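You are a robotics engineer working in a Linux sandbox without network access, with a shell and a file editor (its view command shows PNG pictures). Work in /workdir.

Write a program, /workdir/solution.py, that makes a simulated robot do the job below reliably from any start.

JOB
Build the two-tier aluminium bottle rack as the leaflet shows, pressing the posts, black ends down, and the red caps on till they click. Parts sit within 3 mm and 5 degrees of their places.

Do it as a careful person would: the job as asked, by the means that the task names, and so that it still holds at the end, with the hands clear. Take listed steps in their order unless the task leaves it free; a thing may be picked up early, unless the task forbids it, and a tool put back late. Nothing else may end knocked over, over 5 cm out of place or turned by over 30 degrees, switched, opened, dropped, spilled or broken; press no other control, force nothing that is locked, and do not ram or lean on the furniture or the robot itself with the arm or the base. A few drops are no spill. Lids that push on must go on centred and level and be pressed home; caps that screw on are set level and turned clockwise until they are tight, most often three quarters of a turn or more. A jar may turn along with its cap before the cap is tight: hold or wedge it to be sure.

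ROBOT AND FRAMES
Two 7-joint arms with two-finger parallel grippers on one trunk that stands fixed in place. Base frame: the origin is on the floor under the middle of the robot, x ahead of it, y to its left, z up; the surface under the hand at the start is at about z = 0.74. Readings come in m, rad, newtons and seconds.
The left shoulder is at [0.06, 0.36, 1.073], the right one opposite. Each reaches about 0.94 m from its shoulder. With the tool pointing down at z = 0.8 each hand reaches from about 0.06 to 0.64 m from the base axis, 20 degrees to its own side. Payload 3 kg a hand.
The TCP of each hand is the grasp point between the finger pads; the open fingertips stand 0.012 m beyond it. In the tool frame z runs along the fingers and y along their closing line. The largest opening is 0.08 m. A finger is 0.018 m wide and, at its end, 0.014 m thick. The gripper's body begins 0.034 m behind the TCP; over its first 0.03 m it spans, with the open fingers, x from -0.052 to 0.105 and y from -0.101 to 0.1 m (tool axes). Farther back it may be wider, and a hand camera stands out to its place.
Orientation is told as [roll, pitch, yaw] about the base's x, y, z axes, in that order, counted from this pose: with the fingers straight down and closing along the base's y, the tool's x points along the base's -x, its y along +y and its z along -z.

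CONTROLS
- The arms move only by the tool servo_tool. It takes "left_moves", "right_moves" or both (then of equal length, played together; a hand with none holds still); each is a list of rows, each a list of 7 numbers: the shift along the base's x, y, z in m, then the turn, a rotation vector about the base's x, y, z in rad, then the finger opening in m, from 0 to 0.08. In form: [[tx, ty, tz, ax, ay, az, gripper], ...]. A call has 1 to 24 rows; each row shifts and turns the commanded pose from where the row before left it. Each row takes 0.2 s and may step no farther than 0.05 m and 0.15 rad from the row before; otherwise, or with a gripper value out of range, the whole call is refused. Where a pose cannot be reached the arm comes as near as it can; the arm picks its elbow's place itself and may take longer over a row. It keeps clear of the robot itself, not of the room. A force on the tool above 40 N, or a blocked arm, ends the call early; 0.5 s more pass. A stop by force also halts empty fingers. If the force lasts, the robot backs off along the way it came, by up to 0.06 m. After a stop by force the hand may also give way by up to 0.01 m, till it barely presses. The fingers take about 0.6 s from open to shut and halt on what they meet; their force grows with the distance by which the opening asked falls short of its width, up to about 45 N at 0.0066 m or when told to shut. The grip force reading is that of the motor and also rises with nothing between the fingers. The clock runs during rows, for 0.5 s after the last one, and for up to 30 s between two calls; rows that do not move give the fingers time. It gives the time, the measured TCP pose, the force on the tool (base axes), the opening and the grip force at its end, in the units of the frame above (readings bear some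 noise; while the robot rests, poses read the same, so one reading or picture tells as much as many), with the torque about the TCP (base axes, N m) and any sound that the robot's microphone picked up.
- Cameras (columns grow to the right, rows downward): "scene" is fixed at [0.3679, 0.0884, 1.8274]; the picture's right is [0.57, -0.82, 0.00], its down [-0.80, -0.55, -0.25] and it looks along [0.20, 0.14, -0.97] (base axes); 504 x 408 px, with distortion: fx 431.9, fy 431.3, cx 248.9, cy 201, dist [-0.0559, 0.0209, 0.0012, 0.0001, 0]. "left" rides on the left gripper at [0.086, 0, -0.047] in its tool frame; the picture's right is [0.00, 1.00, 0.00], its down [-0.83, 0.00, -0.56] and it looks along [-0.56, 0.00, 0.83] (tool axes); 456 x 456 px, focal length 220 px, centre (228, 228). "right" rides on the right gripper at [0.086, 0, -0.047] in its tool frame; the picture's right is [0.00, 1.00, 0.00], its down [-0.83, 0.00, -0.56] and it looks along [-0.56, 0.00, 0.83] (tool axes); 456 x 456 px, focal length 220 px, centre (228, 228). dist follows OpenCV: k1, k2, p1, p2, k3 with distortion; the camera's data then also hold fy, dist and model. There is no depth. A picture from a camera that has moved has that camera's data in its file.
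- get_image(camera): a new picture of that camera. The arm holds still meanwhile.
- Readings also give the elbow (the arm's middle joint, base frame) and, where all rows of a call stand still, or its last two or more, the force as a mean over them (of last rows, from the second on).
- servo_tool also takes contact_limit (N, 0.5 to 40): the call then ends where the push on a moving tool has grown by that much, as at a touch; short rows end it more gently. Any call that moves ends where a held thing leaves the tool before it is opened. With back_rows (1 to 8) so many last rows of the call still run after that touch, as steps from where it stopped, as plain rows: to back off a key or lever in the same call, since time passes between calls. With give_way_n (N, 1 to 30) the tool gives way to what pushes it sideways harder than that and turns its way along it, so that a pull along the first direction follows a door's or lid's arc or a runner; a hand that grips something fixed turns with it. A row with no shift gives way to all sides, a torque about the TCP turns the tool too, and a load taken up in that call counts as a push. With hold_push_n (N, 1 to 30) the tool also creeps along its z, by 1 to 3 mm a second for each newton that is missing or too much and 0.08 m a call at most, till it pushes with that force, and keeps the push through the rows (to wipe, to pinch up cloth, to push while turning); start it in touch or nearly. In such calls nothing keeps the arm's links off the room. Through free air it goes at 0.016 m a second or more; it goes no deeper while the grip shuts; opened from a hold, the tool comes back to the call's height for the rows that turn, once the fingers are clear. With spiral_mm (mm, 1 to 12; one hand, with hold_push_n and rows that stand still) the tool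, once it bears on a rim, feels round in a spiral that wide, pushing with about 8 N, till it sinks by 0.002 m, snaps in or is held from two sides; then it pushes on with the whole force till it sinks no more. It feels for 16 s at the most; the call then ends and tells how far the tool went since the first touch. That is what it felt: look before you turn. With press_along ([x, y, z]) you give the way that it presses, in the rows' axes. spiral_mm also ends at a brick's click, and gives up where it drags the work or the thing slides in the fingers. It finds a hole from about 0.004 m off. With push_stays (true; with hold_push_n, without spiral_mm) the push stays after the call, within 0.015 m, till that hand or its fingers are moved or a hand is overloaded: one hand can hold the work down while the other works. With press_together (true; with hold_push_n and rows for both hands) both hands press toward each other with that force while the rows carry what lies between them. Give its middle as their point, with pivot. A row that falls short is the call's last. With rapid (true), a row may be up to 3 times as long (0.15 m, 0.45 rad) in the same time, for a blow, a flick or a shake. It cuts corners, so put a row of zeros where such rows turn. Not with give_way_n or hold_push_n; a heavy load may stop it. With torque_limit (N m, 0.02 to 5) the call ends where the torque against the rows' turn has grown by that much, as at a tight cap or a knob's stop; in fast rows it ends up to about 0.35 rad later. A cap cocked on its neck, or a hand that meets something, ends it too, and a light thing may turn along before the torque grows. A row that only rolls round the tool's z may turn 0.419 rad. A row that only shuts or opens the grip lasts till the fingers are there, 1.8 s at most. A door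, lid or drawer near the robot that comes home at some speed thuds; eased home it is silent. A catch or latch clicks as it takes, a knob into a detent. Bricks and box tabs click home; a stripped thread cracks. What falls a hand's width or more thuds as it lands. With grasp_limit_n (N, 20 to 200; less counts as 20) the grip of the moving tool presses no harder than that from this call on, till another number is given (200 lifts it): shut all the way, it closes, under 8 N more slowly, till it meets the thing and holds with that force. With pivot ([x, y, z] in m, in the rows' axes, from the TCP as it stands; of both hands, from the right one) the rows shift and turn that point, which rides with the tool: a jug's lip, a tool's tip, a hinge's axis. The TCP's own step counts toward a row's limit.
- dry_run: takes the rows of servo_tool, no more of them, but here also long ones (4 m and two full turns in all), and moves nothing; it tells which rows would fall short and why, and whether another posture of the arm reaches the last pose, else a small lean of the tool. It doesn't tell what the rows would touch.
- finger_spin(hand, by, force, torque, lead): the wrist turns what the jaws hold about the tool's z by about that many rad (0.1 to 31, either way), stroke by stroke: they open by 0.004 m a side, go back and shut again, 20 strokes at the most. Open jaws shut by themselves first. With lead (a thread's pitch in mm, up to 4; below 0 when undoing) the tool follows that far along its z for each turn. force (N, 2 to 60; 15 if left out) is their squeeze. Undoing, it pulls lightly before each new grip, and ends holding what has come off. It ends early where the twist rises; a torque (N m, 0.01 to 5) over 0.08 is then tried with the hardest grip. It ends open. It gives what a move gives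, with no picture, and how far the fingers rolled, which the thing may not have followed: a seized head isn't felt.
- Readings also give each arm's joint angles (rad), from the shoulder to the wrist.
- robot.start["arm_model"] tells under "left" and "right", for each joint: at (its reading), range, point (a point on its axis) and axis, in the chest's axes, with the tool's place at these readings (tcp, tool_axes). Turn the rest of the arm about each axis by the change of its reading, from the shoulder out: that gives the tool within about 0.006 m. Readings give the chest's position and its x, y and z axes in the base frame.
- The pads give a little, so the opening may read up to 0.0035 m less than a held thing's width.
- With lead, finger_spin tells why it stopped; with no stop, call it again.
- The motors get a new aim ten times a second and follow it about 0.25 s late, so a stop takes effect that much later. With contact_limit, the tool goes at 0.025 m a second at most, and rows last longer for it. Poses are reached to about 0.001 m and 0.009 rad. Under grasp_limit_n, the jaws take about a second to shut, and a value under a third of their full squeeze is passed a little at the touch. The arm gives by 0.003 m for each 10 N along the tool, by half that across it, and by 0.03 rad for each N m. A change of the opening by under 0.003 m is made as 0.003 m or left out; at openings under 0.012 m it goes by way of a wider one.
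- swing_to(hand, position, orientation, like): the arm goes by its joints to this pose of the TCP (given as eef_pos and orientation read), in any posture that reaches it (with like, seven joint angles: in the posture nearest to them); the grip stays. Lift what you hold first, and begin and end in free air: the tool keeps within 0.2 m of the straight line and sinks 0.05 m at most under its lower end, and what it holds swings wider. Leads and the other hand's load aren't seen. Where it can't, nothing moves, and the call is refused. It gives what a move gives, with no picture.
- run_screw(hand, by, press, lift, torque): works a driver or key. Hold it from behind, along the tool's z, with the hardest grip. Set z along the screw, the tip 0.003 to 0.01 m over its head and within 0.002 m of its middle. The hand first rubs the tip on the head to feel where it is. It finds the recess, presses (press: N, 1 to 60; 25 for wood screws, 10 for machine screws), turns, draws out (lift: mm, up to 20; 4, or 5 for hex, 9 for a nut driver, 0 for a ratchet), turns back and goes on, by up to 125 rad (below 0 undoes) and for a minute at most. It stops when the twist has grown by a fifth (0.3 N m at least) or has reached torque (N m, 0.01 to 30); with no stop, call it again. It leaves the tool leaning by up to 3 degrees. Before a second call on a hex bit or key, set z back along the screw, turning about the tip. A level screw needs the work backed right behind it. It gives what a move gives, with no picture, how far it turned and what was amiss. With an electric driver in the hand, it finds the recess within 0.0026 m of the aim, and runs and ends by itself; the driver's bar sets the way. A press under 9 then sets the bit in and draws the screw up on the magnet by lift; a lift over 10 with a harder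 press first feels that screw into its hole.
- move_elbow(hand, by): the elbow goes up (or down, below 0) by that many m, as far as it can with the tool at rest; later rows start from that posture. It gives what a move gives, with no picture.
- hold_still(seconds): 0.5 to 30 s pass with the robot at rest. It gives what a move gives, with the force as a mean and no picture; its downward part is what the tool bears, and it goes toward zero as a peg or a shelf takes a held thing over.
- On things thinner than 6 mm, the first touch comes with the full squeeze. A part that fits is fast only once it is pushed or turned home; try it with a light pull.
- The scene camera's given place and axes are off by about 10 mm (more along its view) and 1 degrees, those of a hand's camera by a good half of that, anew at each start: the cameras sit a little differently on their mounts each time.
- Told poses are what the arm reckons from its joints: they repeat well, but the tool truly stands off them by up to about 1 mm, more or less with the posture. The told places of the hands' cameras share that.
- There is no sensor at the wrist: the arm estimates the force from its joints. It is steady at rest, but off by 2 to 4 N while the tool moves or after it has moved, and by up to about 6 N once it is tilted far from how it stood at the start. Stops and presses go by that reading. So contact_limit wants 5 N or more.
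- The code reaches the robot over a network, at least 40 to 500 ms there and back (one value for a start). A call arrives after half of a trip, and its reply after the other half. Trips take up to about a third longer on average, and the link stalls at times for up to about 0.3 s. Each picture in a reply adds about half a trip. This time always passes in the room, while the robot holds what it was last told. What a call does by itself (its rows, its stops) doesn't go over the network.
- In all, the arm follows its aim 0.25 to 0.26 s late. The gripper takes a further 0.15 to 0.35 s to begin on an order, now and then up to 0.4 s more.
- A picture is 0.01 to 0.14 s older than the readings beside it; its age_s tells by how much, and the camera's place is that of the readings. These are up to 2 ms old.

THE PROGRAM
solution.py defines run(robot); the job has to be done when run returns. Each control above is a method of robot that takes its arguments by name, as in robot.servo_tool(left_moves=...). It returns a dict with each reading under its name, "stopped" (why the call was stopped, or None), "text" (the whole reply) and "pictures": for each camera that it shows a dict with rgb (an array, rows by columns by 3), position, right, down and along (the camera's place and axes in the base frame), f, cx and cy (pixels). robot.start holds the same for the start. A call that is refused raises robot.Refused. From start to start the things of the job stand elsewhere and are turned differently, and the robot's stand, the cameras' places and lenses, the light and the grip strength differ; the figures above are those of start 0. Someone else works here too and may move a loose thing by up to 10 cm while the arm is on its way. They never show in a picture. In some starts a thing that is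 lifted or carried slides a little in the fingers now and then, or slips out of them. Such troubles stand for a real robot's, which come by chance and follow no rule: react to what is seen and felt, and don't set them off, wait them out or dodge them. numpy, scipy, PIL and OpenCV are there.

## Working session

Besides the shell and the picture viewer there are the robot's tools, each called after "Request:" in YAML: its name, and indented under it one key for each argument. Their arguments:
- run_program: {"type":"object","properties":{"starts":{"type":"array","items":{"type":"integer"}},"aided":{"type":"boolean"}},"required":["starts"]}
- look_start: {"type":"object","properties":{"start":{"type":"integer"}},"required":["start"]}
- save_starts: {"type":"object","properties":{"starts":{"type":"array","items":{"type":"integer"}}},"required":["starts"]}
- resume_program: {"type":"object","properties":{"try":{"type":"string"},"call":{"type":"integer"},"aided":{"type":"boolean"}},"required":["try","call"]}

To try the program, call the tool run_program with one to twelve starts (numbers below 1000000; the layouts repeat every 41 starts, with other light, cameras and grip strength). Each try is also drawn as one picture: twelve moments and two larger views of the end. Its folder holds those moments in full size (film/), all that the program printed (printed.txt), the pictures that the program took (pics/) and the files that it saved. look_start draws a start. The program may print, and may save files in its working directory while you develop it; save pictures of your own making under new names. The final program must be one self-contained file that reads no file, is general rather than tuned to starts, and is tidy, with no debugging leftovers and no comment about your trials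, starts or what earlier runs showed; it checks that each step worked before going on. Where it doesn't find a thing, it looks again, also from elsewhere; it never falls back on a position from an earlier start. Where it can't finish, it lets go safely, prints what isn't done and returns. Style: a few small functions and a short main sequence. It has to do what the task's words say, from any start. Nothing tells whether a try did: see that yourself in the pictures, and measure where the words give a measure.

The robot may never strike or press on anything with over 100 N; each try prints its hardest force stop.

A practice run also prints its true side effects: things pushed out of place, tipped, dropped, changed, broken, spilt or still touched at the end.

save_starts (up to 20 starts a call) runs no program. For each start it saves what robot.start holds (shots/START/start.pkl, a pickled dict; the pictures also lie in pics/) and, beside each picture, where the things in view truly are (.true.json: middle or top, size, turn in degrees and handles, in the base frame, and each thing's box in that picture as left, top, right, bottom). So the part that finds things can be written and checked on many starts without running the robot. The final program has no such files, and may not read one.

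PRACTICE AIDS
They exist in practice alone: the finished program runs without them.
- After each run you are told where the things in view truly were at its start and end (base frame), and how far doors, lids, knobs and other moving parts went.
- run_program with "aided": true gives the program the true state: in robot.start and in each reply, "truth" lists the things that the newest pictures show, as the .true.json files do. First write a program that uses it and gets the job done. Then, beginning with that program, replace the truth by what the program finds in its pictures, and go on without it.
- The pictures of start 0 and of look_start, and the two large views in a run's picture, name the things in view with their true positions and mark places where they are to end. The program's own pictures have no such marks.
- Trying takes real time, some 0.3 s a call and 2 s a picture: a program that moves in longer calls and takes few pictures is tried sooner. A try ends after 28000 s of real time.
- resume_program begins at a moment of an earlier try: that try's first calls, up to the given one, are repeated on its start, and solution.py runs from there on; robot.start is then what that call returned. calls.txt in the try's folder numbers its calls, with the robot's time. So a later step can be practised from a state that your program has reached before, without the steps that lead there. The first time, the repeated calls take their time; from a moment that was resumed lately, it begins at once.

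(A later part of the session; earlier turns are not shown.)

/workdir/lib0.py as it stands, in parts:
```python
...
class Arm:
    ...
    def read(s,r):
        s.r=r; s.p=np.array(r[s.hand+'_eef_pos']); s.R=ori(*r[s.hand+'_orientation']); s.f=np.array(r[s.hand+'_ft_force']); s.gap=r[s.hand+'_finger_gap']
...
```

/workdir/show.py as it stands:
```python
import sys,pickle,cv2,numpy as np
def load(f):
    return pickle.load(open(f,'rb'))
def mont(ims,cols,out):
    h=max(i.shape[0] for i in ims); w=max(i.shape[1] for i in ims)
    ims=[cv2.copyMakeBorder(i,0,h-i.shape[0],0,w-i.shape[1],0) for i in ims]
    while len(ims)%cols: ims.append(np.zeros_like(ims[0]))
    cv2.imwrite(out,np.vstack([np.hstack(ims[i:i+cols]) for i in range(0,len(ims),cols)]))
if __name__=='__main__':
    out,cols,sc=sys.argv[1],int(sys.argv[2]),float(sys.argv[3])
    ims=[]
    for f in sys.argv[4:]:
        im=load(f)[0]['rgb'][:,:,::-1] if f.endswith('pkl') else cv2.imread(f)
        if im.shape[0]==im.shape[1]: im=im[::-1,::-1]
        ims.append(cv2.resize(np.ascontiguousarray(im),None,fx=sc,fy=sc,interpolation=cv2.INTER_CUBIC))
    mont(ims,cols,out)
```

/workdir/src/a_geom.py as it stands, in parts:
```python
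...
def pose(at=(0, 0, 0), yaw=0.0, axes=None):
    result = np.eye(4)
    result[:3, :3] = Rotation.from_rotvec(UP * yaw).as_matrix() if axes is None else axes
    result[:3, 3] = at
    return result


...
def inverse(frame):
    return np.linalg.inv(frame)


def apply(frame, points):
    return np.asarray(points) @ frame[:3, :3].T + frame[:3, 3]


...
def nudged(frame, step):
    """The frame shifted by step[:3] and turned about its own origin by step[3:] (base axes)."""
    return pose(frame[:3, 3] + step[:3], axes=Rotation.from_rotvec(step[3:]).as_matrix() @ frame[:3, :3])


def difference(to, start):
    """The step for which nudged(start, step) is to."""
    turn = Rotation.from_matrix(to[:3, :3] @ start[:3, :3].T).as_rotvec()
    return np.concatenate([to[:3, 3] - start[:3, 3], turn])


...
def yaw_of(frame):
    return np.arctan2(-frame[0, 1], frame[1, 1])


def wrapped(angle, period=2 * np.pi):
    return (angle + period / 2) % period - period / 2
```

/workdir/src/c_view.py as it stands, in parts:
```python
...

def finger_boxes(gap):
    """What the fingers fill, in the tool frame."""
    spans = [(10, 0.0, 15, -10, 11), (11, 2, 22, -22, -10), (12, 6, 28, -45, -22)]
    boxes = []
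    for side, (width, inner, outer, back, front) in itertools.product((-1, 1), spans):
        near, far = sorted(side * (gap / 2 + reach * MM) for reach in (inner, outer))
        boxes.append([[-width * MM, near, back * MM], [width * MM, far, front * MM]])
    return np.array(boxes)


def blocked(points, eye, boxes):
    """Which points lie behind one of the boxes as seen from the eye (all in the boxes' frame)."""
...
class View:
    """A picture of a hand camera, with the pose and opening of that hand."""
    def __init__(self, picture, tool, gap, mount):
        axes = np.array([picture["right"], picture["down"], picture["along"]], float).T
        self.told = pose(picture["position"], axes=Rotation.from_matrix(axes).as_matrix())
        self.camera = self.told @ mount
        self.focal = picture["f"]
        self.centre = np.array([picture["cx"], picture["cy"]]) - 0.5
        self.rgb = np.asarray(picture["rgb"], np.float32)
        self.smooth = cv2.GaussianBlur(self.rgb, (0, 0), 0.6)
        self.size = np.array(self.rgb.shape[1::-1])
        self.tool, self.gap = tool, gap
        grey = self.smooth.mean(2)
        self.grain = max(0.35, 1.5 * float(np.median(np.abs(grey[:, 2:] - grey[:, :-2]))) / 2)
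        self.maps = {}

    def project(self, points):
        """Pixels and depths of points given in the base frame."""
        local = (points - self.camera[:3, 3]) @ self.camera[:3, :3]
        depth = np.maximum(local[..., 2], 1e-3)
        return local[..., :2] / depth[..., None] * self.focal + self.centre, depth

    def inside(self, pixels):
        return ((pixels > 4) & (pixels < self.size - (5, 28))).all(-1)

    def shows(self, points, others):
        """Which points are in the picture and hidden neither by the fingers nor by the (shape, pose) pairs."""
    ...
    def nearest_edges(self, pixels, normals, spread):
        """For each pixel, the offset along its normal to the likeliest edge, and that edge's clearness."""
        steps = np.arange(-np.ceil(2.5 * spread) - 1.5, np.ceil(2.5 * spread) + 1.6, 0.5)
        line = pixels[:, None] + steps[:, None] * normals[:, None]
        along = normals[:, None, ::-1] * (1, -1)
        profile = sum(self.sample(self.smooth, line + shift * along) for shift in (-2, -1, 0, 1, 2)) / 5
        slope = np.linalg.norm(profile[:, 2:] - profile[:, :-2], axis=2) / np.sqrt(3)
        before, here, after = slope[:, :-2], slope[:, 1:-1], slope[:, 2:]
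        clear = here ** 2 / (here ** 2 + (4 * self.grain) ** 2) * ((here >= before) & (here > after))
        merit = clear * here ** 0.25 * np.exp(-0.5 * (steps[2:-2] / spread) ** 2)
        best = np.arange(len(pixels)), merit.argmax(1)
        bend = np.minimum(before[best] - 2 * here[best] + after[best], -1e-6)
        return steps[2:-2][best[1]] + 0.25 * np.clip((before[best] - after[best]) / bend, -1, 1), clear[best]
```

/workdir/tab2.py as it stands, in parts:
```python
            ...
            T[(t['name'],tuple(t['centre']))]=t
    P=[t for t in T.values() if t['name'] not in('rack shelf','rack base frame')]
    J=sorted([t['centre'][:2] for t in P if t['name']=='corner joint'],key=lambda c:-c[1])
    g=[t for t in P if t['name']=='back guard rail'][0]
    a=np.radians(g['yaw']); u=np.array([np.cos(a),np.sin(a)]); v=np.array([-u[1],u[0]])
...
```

View /workdir/v/m.png

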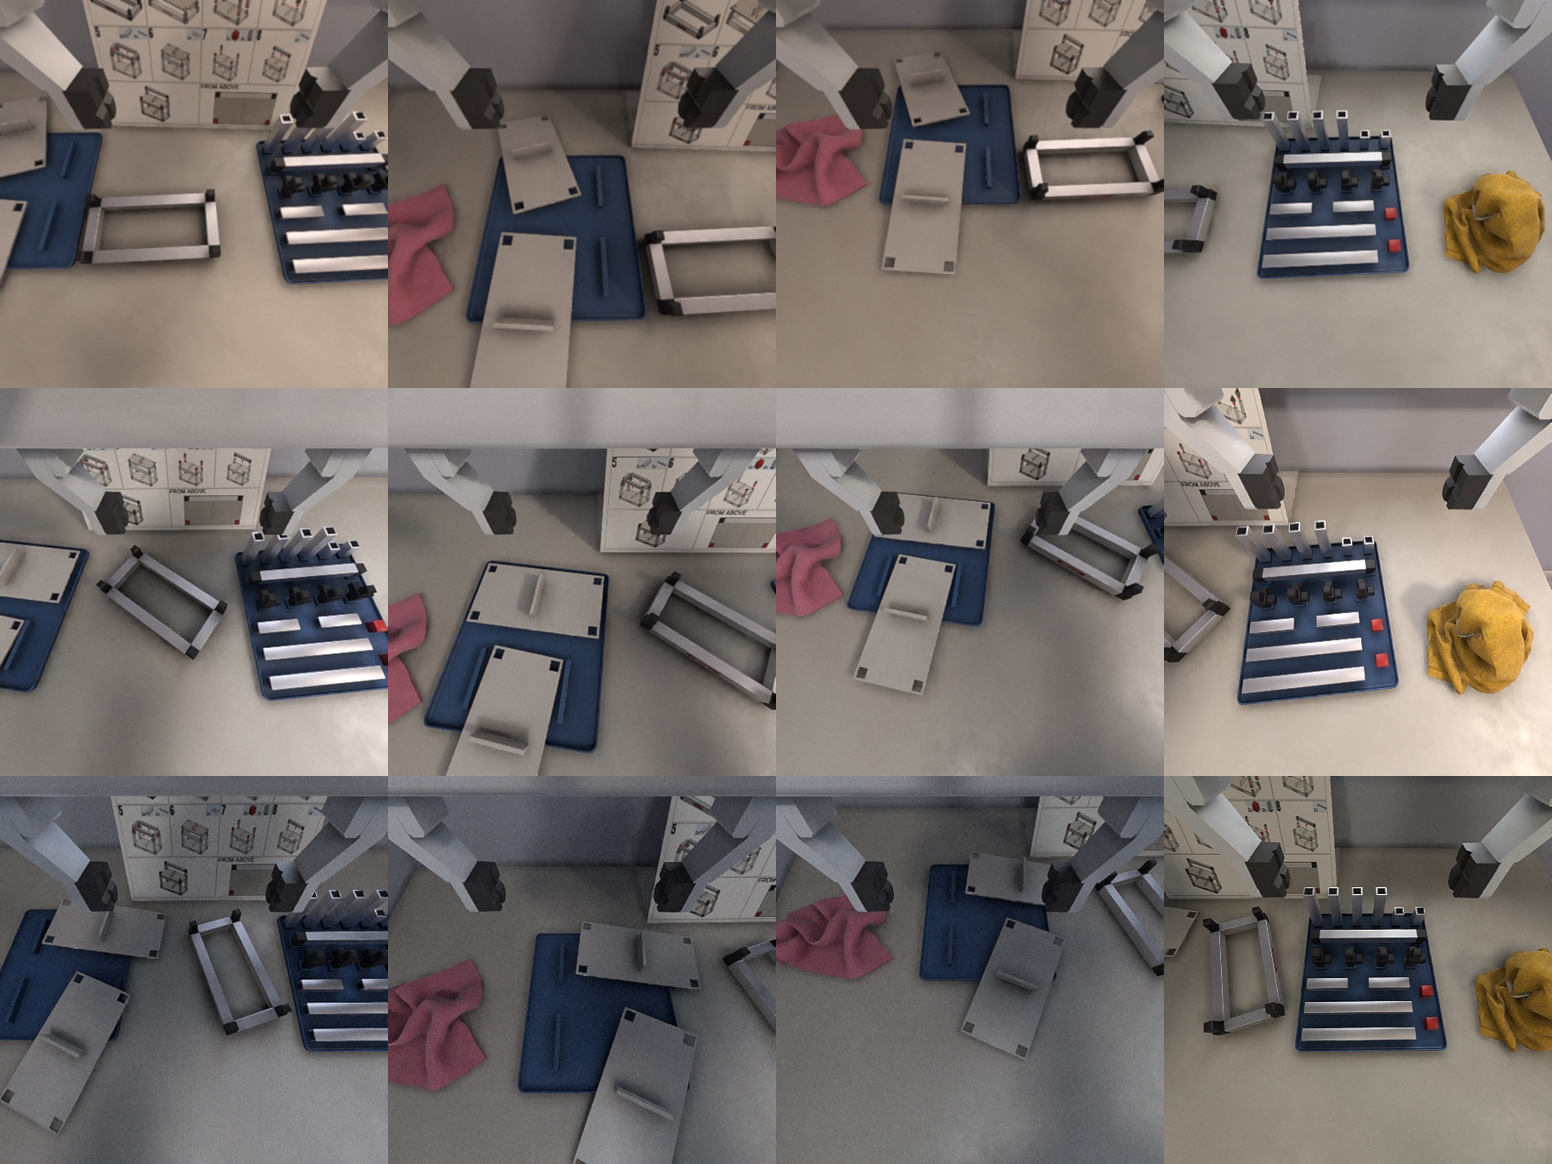

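```bash
cd /workdir; cat > src/b_shapes.py <<'E'

# ---------------------------------------------------------------- the kit (sizes in mm, origins at the foot)

class Shape:
    """A part as boxes that hide things, points along its edges, and points on its plain faces."""

    def __init__(self, pieces):
        self.boxes, self.points, self.directions, self.plain = (np.concatenate(p) for p in zip(*pieces))

    def placed(self, frame):
        """This shape as a piece of a larger one; the frame turns by quarter turns only."""
        return (np.sort(apply(frame, self.boxes), axis=1), apply(frame, self.points),
                self.directions @ frame[:3, :3].T, apply(frame, self.plain))


def piece(lines=(), boxes=(), plain=()):
    points, directions = [np.zeros((0, 3))], [np.zeros((0, 3))]
    for start, end in np.array(lines, float) * MM:
        length = np.linalg.norm(end - start)
        count = max(2, int(length / (3.5 * MM if length > 0.05 else 2 * MM)))
        points.append(np.linspace(start, end, count + 2)[1:-1])
        directions.append(np.tile((end - start) / length, (count, 1)))
    boxes = (np.reshape(boxes, (-1, 2, 3)) + [[0.15], [-0.15]]) * MM
    return boxes, np.concatenate(points), np.concatenate(directions), np.reshape(plain, (-1, 3)) * MM


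def square(x, y, z, half_x, half_y):
    return [(x + i * half_x, y + j * half_y, z) for i, j in ((-1, -1), (1, -1), (1, 1), (-1, 1))]


def outline(corners):
    return list(zip(corners, corners[1:] + corners[:1]))


def block(x, y, half_x, half_y, foot, head, taper=(0, 0)):
    """An upright box from foot to head, whose head end may be chamfered by taper in x and y."""
    shoulder = head - np.sign(head - foot) * 2.8 if any(taper) else head
    levels = [square(x, y, foot, half_x, half_y), square(x, y, shoulder, half_x, half_y)]
    if any(taper):
        levels.append(square(x, y, head, half_x - taper[0], half_y - taper[1]))
    lines = [line for level in levels for line in outline(level)]
    lines += [line for lower, upper in zip(levels, levels[1:]) for line in zip(lower, upper)]
    boxes = [np.sort([(*level[0][:2], foot), level[2]], axis=0) for level in levels[1:]]
    return piece(lines, boxes)


def spigot(x, y, foot, head):
    return block(x, y, 7.5, 7.5, foot, head, (2.2, 2.2))


def post(length):
    return Shape([block(0, 0, 9.9, 9.9, 0, length),
                  piece(outline(square(0, 0, length, 7.6, 7.6)) + outline(square(0, 0, 7.5, 9.9, 9.9)))])


def rail(length):
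    half = length / 2
    top, bottom = square(0, 0, 19.7, half, 10), square(0, 0, 0, half, 10)
    return Shape([piece(outline(top) + outline(bottom)[::2] + list(zip(top, bottom)), [(bottom[0], top[2])])])


CORNERS = [(-110, -50), (110, -50), (110, 50), (-110, 50)]
BASE = Shape([block(x, y, 10, 10, 4, 24) for x, y in CORNERS] + [spigot(x, y, 24, 50) for x, y in CORNERS]
             + [block(0, y, 100, 9.8, 4, 23.8) for y in (-50, 50)] + [block(x, 0, 9.8, 40, 4, 23.8) for x in (-110, 110)]
             + [piece(plain=[(x, 0, 10) for x in range(-70, 71, 20)])])
SHELF = Shape([piece(outline(square(0, 0, 3, 122, 62)), [((-122, -62, 0), (122, 62, 3))],
                     [(side * x, y, 3) for side in (-1, 1) for x in (45, 65, 85) for y in range(-45, 46, 15)]),
               block(0, 0, 2.9, 39.8, 3, 29.8)] + [piece(outline(square(x, y, 3, 8.3, 8.3))) for x, y in CORNERS])
JOINT = Shape([spigot(0, 0, 20, 0), block(0, 0, 9.8, 9.8, 20, 40), spigot(0, 0, 40, 62),
               block(17, 0, 7, 7.6, 22, 38, (0, 2.2)), block(0, 17, 7.6, 7, 22, 38, (2.2, 0))])
GUARD = Shape([block(0, 0, 100, 9.9, 18, 37.8)] + [block(x, 0, 9.9, 9.9, 18, 38) for x in (-110, 110)]
              + [spigot(x, 0, 18, 0) for x in (-110, 110)])
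CAP = Shape([block(0, 0, 9.7, 9.7, 0, 21.7)])
LONG_POST, SHORT_POST, LONG_RAIL, SHORT_RAIL = post(100), post(45), rail(199), rail(79)

TRAY_PLACES = ([(LONG_POST, -112.5 + 45 * i, 52) for i in range(4)] + [(SHORT_POST, x, 52) for x in (67.5, 112.5)]
               + [(JOINT, -99 + 62 * i, -54) for i in range(4)] + [(CAP, 109, y) for y in (-117, -177)]
               + [(SHORT_RAIL, x, -100) for x in (-82, 38)] + [(LONG_RAIL, -22, y) for y in (-147, -194)]
               + [(GUARD, 0, 0)])
TRAY = Shape([shape.placed(pose((x * MM, y * MM, 0))) for shape, x, y in TRAY_PLACES])

E
python3 - <<'E'
s=open('/workdir/src/c_view.py').read()
s=s.replace('''    """What the fingers fill, in the tool frame."""
    spans = [(10, 0.0, 15, -10, 11), (11, 2, 22, -22, -10), (12, 6, 28, -45, -22)]
    boxes = []
''','''    """What the fingers and the gripper's body fill, in the tool frame."""
    spans = [(10, 0.0, 15, -10, 11), (11, 2, 22, -22, -10), (12, 6, 28, -45, -22)]
    boxes = [np.array([[-34, -102, -100], [34, 102, -33]]) * MM]
''')
s=s.replace("self.size - (5, 28)","self.size - 5")
s=s.replace('''        self.smooth = cv2.GaussianBlur(self.rgb, (0, 0), 0.6)
''','''        self.tones = self.rgb @ TONES
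        self.smooth = cv2.GaussianBlur(self.tones, (0, 0), 0.6)
''')
s=s.replace("grey = self.smooth.mean(2)","grey = self.smooth[..., 0]").replace(", axis=2) / np.sqrt(3)",", axis=2)")
s=s.replace('''def finger_boxes''','''TONES = np.array([[1 / 3, 0.25, 0.2], [1 / 3, 0.0, -0.4], [1 / 3, -0.25, 0.2]], np.float32)
ANGLES = 12


def finger_boxes''',1)
s+='''    def edge_maps(self, blur):
        """For each direction, how near each pixel lies to a clear edge across it (0 to 1)."""
        if 0 not in self.maps:
            u, v = np.meshgrid(np.arange(-6, 7), np.arange(-6, 7))
            slopes, crests = [], []
            for angle in np.arange(ANGLES) * np.pi / ANGLES:
                across, along = u * np.cos(angle) + v * np.sin(angle), v * np.cos(angle) - u * np.sin(angle)
                kernel = across * np.exp(-0.5 * (across / 0.9) ** 2 - 0.5 * (along / 2.6) ** 2)
                slope = np.linalg.norm(cv2.filter2D(self.tones, -1, kernel / (kernel * across).sum()), axis=2)
                beside = [cv2.warpAffine(slope, np.float32([[1, 0, s * np.cos(angle)], [0, 1, s * np.sin(angle)]]),
                                         tuple(self.size)) for s in (-1, 1)]
                slopes.append(slope)
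                crests.append(slope >= np.maximum(*beside))
            slopes = np.array(slopes)
            floor = max(4 * np.median(slopes), 0.8)
            clear = slopes ** 4 / (slopes ** 4 + floor ** 4) * (slopes > 0.7 * slopes.max(0))
            self.maps[0] = (clear * np.array(crests)).astype(np.float32)
        if blur not in self.maps:
            maps = np.array([np.minimum(cv2.GaussianBlur(m, (0, 0), blur) * blur * 2.5, 1) for m in self.maps[0]])
            maps = np.concatenate([maps, maps.max(0, keepdims=True)])
            maps[:, [0, -1], :] = maps[:, :, [0, -1]] = 0.25
            self.maps[blur] = maps
        return self.maps[blur]

    def match(self, shape, chosen, poses, blur):
        """For many poses at once, how well the chosen edge points lie on edges and the plain faces on none."""
        maps = self.edge_maps(blur)
        local = (inverse(self.camera) @ poses)[:, :3].astype(np.float32)
        points = np.concatenate([shape.points[chosen], shape.plain]).astype(np.float32)
        x, y, z = (local[:, :, :3] @ points.T + local[:, :, 3:]).transpose(1, 0, 2)
        dx, dy, dz = (local[:, :, :3] @ shape.directions[chosen].T.astype(np.float32)).transpose(1, 0, 2)
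        x, y = x / np.maximum(z, 1e-3), y / np.maximum(z, 1e-3)
        column = np.clip(x * self.focal + self.centre[0] + 0.5, 0, self.size[0] - 1).astype(int)
        row = np.clip(y * self.focal + self.centre[1] + 0.5, 0, self.size[1] - 1).astype(int)
        n = len(chosen)
        angle = np.rint(np.arctan2(x[:, :n] * dz - dx, dy - y[:, :n] * dz) * (ANGLES / np.pi)).astype(int) % ANGLES
        score = maps[angle, row[:, :n], column[:, :n]].mean(1)
        return score - 0.4 * maps[-1, row[:, n:], column[:, n:]].mean(1) if len(shape.plain) else score

'''
open('/workdir/src/c_view.py','w').write(s)
E
cat > src/d_fit.py <<'E'

# ---------------------------------------------------------------- finding a shape in pictures

def leeway(across, height, tilt, turn):
    """How unsure a pose is, as six standard deviations."""
    return np.array([across, across, height, tilt, tilt, turn])


def visible(shape, frame, view, others, most=None):
    """Numbers of the shape's edge points that the view should show."""
    chosen = np.flatnonzero(view.shows(apply(frame, shape.points), [(shape, frame), *others]))
    if most and len(chosen) > most:
        chosen = chosen[np.linspace(0, len(chosen) - 1, most).astype(int)]
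    return chosen


def sweep(shape, view, middle, reach, period, count, step=0.007):
    """The best few poses on a grid of shifts (up to reach in x and y) and turns about the upright."""
    shifts = np.array(list(itertools.product(*(np.arange(-r, r + step / 2, step) for r in reach))))
    radius = np.linalg.norm(shape.points - shape.points.mean(0), axis=1).max()
    depth = np.linalg.norm(middle[:3, 3] - view.camera[:3, 3])
    blur = float(np.clip(np.round(0.7 * step / depth * view.focal), 2, 8))
    found = []
    for yaw in np.linspace(0, period, int(np.ceil(period / min(1.6 * step / radius, 0.26))), endpoint=False):
        frame = nudged(middle, np.array([0, 0, 0, 0, 0, yaw]))
        eye = apply(inverse(frame), view.camera[:3, 3])
        chosen = np.flatnonzero(~blocked(shape.points, eye, shape.boxes))
        chosen = chosen[np.linspace(0, len(chosen) - 1, 90).astype(int)]
        poses = np.tile(frame, (len(shifts), 1, 1))
        poses[:, :2, 3] += shifts
        scores = view.match(shape, chosen, poses, blur)
        found += [(scores[i], poses[i]) for i in np.argsort(-scores)[:count]]
    best = []
    for _, frame in sorted(found, key=lambda item: -item[0]):
        if len(best) < count and all(np.abs(frame - other)[:3].dot([0.7 * radius] * 3 + [1]).max() > 2.2 * step
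                                     for other in best):
            best.append(frame)
    return best


def settle(shape, frame, views, spread, others=(), blurs=(5, 3, 3, 2, 1.5), axes=np.eye(3), tries=500):
    """Improves a rough pose by shrinking random steps (spread, in the given axes); gives its score too."""
    random, score = np.random.default_rng(0), 0.0
    mean, cover, start = np.zeros(6), np.diag(spread ** 2), frame
    turn_to_base = np.kron(np.eye(2), axes)
    for blur in blurs:
        steps = np.vstack([mean, random.multivariate_normal(mean, cover, tries, check_valid="ignore")])
        moves = steps @ turn_to_base.T
        poses = np.tile(start, (len(steps), 1, 1))
        poses[:, :3, :3] = Rotation.from_rotvec(moves[:, 3:]).as_matrix() @ start[:3, :3]
        poses[:, :3, 3] += moves[:, :3]
        seen = [(view, visible(shape, frame, view, others, 160)) for view in views]
        seen = [(view, chosen) for view, chosen in seen if len(chosen) > 20]
        if not seen:
            return 0.0, start
        scores = np.average([view.match(shape, chosen, poses, blur) for view, chosen in seen], axis=0,
                            weights=[len(chosen) for _, chosen in seen])
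        scores -= 0.002 * ((steps / spread) ** 2).sum(1)
        elite = np.argsort(-scores)[:16]
        mean, cover = steps[elite[:4]].mean(0), 1.3 * np.cov(steps[elite].T) + np.diag((0.04 * spread) ** 2)
        score, frame = scores[elite[0]], poses[elite[0]]
    return score, frame


def refine(shape, frame, views, spread, others=(), expected=None, axes=np.eye(3), windows=(2.5, 2, 1.5, 1.2, 1, 1)):
    """Fits the pose to the nearest edges, to a fraction of a pixel; also gives the share of edges that agree."""
    expected = frame if expected is None else expected
    turn_to_base = np.kron(np.eye(2), axes)
    prior = turn_to_base @ np.diag(spread ** -2.0) @ turn_to_base.T
    support = 0.0
    for window in windows:
        normal_matrix, right_side, agree = prior.copy(), prior @ difference(expected, frame), []
        for view in views:
            chosen = visible(shape, frame, view, others)
            if len(chosen) < 10:
                continue
            points = apply(frame, shape.points[chosen])
            pixels, normals = view.normals(points, shape.directions[chosen] @ frame[:3, :3].T)
            offsets, clear = view.nearest_edges(pixels, normals, window)
            by_shift = np.stack([((view.project(points + 1e-5 * e)[0] - pixels) * normals).sum(1) / 1e-5
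                                 for e in np.eye(3)], 1)
            slopes = np.hstack([by_shift, np.cross(points - frame[:3, 3], by_shift)])
            weights = clear / (1 + (offsets / (0.6 * window)) ** 2) ** 2
            normal_matrix += slopes.T @ (slopes * weights[:, None])
            right_side += slopes.T @ (weights * offsets)
            agree.append(clear * np.exp(-0.5 * (offsets / 0.9) ** 2))
        if not agree:
            return 0.0, frame
        support = float(np.concatenate(agree).mean())
        frame = nudged(frame, np.linalg.solve(normal_matrix, right_side))
    return support, frame


def best_fits(shape, seeds, views, spread, others=(), keep=4):
    """Follows up rough poses; gives the best few as (support, pose), the best first."""
    rough = sorted((settle(shape, seed, views, spread, others) for seed in seeds), key=lambda item: -item[0])
    fits = []
    for _, frame in rough[:keep]:
        _, frame = settle(shape, frame, views, spread / 2, others, (2, 2, 1.5, 1.5))
        fits.append(refine(shape, frame, views, spread, others))
    return sorted(fits, key=lambda item: -item[0])

E
cat > dev.py <<'E'
import glob,pickle,sys,time,json
for f in sorted(glob.glob('/workdir/src/[a-y]_*.py')): exec(compile(open(f).read(),f,'exec'))
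from show import mont
np.set_printoptions(linewidth=200,suppress=True,precision=2)
def loadv(f,mount=np.eye(4)):
    p,t,P,R,g=pickle.load(open(f,'rb')); return View(p,pose(P,axes=R),g,mount)
def draw(v,items,sc=2,gamma=0.7):
    im=cv2.resize(np.clip(255*(v.rgb[:,:,::-1]/255)**gamma,0,255).astype(np.uint8),None,fx=sc,fy=sc,interpolation=cv2.INTER_CUBIC)
    for k,(s,T) in enumerate(items):
        P=apply(T,s.points); ok=v.shows(P,items); px=(v.project(P[ok])[0]+0.5)*sc-0.5
        for u,w in px: cv2.circle(im,(int(round(u)),int(round(w))),1 if sc>2.5 else 0,[(0,255,0),(0,255,255),(255,0,255)][k%3],-1)
    return im[::-1,::-1].copy()
def truth(i):
    T={}
    for f in glob.glob(f'/workdir/shots/{i}/pics/*.true.json'):
        for t in json.load(open(f))['things']: T[(t['name'],tuple(t['centre']))]=t
    return lambda n:[t for k,t in sorted(T.items()) if k[0]==n]
def fmt(T): return f"{np.round(T[:3,3]*1000,1)} yaw {np.degrees(yaw_of(T)):.1f} tilt {np.degrees(np.arccos(min(1,abs(T[2,2])))):.1f}"
E
cat > t3.py <<'E'
from dev import *
for i in (8,11,13,20,24,26,29,31,33,35):
    tr=truth(i); D=f'runs/007_start{i}/'
    for nm,f,sh,mid,reach,per,sp,tn,cnt in (('base','b',BASE,(.63,.22,.74),(.2,.25),np.pi,leeway(.006,.006,.01,.05),'rack base frame',12),('tray','t',TRAY,(.72,-.1,.744),(.2,.25),2*np.pi,leeway(.006,.006,.01,.05),'back guard rail',12),
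       ('sh0','s0',SHELF,(.75,.53,.752),(.18,.25),np.pi,leeway(.007,.007,.08,.05),'rack shelf',25),('sh1','s1',SHELF,(.55,.53,.752),(.18,.25),np.pi,leeway(.007,.007,.08,.05),'rack shelf',25)):
        t=time.time(); v=loadv(D+f+'.pkl')
        seeds=sweep(sh,v,pose(mid),reach,per,cnt); t1=time.time()-t
        fits=best_fits(sh,seeds,[v],sp,keep=6)
        def err(T):
            return min((round(1000*np.linalg.norm(T[:2,3]-t['centre'][:2])),round(np.degrees(wrapped(yaw_of(T)-np.radians(t['yaw']),per))),k) for k,t in enumerate(tr(tn)))
        print(i,nm,f'{t1:.1f} {time.time()-t:.1f}',' '.join(f'{s:.2f}{err(T)}'.replace(' ','') for s,T in fits))
E
python3 t3.py
```

```text
8 base 1.1 2.1 0.71(6,0,0) 0.71(6,0,0) 0.71(6,0,0) 0.71(6,0,0) 0.71(6,0,0) 0.71(6,-1,0)
8 tray 5.1 9.7 0.65(9,0,0) 0.65(9,0,0) 0.65(9,0,0) 0.65(9,0,0) 0.65(9,0,0) 0.65(9,0,0)
8 sh0 0.9 1.5 0.87(3,0,0) 0.87(3,0,0) 0.82(7,0,1) 0.82(7,0,1) 0.82(7,0,1) 0.82(7,0,1)
8 sh1 0.9 1.6 0.87(4,0,0) 0.87(4,0,0) 0.87(4,0,0) 0.87(4,0,0) 0.87(4,0,0) 0.87(4,0,0)
11 base 1.0 2.0 0.71(4,1,0) 0.70(4,1,0) 0.70(4,1,0) 0.70(4,1,0) 0.70(4,1,0) 0.51(20,1,0)
11 tray 5.7 10.4 0.71(4,0,0) 0.71(4,0,0) 0.71(4,0,0) 0.71(4,0,0) 0.71(4,0,0) 0.71(4,0,0)
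11 sh0 0.9 1.6 0.83(3,1,1) 0.83(3,1,1) 0.83(3,1,1) 0.83(3,1,1) 0.83(3,1,1) 0.83(3,1,1)
11 sh1 0.9 1.6 0.89(3,0,0) 0.89(3,0,0) 0.89(3,0,0) 0.89(3,0,0) 0.89(3,0,0) 0.89(3,0,0)
13 base 1.0 2.0 0.74(2,0,0) 0.74(2,0,0) 0.74(2,0,0) 0.74(2,0,0) 0.73(3,0,0) 0.73(3,0,0)
13 tray 5.5 10.1 0.73(2,0,0) 0.73(2,0,0) 0.73(2,0,0) 0.73(2,0,0) 0.73(2,0,0) 0.73(2,0,0)
13 sh0 0.9 1.5 0.85(3,0,1) 0.85(3,0,1) 0.85(3,0,1) 0.85(3,0,1) 0.85(3,0,1) 0.85(3,0,1)
13 sh1 0.9 1.6 0.86(1,0,0) 0.86(1,0,0) 0.86(1,0,0) 0.85(1,0,0) 0.85(1,0,0) 0.85(1,0,0)
20 base 1.0 2.1 0.67(1,0,0) 0.67(1,0,0) 0.67(1,0,0) 0.67(1,0,0) 0.67(1,0,0) 0.67(1,0,0)
20 tray 5.2 9.8 0.72(4,0,0) 0.72(4,0,0) 0.72(4,0,0) 0.72(4,0,0) 0.72(4,0,0) 0.72(4,0,0)
20 sh0 0.8 1.4 0.75(2,-1,1) 0.75(2,-1,1) 0.75(2,-1,1) 0.75(2,-1,1) 0.75(2,-1,1) 0.75(2,-1,1)
20 sh1 1.0 1.8 0.80(1,0,0) 0.80(1,0,0) 0.80(1,0,0) 0.80(1,0,0) 0.80(1,0,0) 0.80(1,0,0)
24 base 1.1 2.1 0.73(14,0,0) 0.73(14,0,0) 0.73(14,0,0) 0.73(14,0,0) 0.73(14,0,0) 0.73(14,0,0)
24 tray 5.3 9.0 0.73(5,0,0) 0.73(5,0,0) 0.73(5,0,0) 0.73(5,0,0) 0.73(5,0,0) 0.73(5,0,0)
24 sh0 0.6 1.1 0.76(13,0,1) 0.76(13,0,1) 0.76(13,0,1) 0.76(13,0,1) 0.76(13,0,1) 0.76(13,0,1)
24 sh1 0.6 1.1 0.92(13,1,0) 0.92(13,1,0) 0.92(13,1,0) 0.92(13,1,0) 0.92(13,1,0) 0.92(13,1,0)
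26 base 0.7 1.5 0.66(1,0,0) 0.65(1,0,0) 0.65(1,0,0) 0.65(1,0,0) 0.65(1,0,0) 0.65(1,0,0)
26 tray 4.3 8.0 0.69(4,0,0) 0.69(4,0,0) 0.69(4,0,0) 0.69(4,0,0) 0.69(4,0,0) 0.69(4,0,0)
26 sh0 0.6 1.1 0.64(6,0,1) 0.64(6,0,1) 0.64(6,0,1) 0.64(6,0,1) 0.64(6,0,1) 0.64(6,0,1)
26 sh1 0.6 1.1 0.82(1,0,0) 0.82(1,0,0) 0.82(1,0,0) 0.82(1,0,0) 0.82(1,0,0) 0.82(1,0,0)
29 base 0.7 1.5 0.81(8,0,0) 0.80(8,0,0) 0.80(8,0,0) 0.80(8,0,0) 0.80(8,0,0) 0.80(8,0,0)
29 tray 4.3 8.1 0.54(9,1,0) 0.54(9,1,0) 0.54(9,1,0) 0.54(9,1,0) 0.54(10,1,0) 0.54(9,1,0)
29 sh0 0.7 1.2 0.89(8,0,0) 0.86(7,0,1) 0.86(7,0,1) 0.86(7,0,1) 0.86(7,0,1) 0.86(7,0,1)
29 sh1 0.7 1.2 0.92(8,0,0) 0.92(8,0,0) 0.92(8,0,0) 0.92(8,0,0) 0.92(8,0,0) 0.92(8,0,0)
31 base 0.7 1.5 0.75(11,1,0) 0.75(11,1,0) 0.75(11,1,0) 0.75(11,1,0) 0.75(11,1,0) 0.74(11,1,0)
31 tray 4.2 7.8 0.69(8,1,0) 0.69(8,1,0) 0.69(8,1,0) 0.69(8,1,0) 0.69(8,1,0) 0.69(8,1,0)
31 sh0 0.6 1.1 0.86(10,1,0) 0.86(10,1,0) 0.76(15,0,1) 0.76(15,0,1) 0.76(15,0,1) 0.76(15,0,1)
31 sh1 0.6 1.1 0.87(9,1,0) 0.87(9,1,0) 0.87(9,1,0) 0.87(9,1,0) 0.87(9,1,0) 0.87(9,1,0)
33 base 0.7 1.5 0.74(5,0,0) 0.74(4,0,0) 0.74(5,0,0) 0.74(4,0,0) 0.74(4,0,0) 0.74(4,0,0)
33 tray 4.2 7.8 0.73(6,0,0) 0.73(6,0,0) 0.73(6,0,0) 0.73(6,0,0) 0.73(6,0,0) 0.73(6,0,0)
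33 sh0 0.6 1.1 0.90(4,0,1) 0.90(4,0,1) 0.90(4,0,1) 0.90(4,0,1) 0.90(4,0,1) 0.90(4,0,1)
33 sh1 0.6 1.1 0.90(7,0,0) 0.90(7,0,0) 0.90(7,0,0) 0.90(7,0,0) 0.90(7,0,0) 0.90(7,0,0)
35 base 0.7 1.5 0.72(1,1,0) 0.72(1,1,0) 0.72(1,1,0) 0.72(1,1,0) 0.72(1,1,0) 0.26(138,-35,0)
35 tray 4.3 8.1 0.60(5,0,0) 0.60(5,0,0) 0.60(5,0,0) 0.60(5,0,0) 0.60(5,0,0) 0.60(5,0,0)
35 sh0 0.7 1.2 0.89(2,0,0) 0.89(2,0,0) 0.89(2,0,0) 0.89(2,0,0) 0.78(4,0,1) 0.78(4,0,1)
35 sh1 0.7 1.2 0.87(1,0,0) 0.87(1,0,0) 0.87(1,0,0) 0.87(1,0,0) 0.87(1,0,0) 0.87(1,0,0)
```

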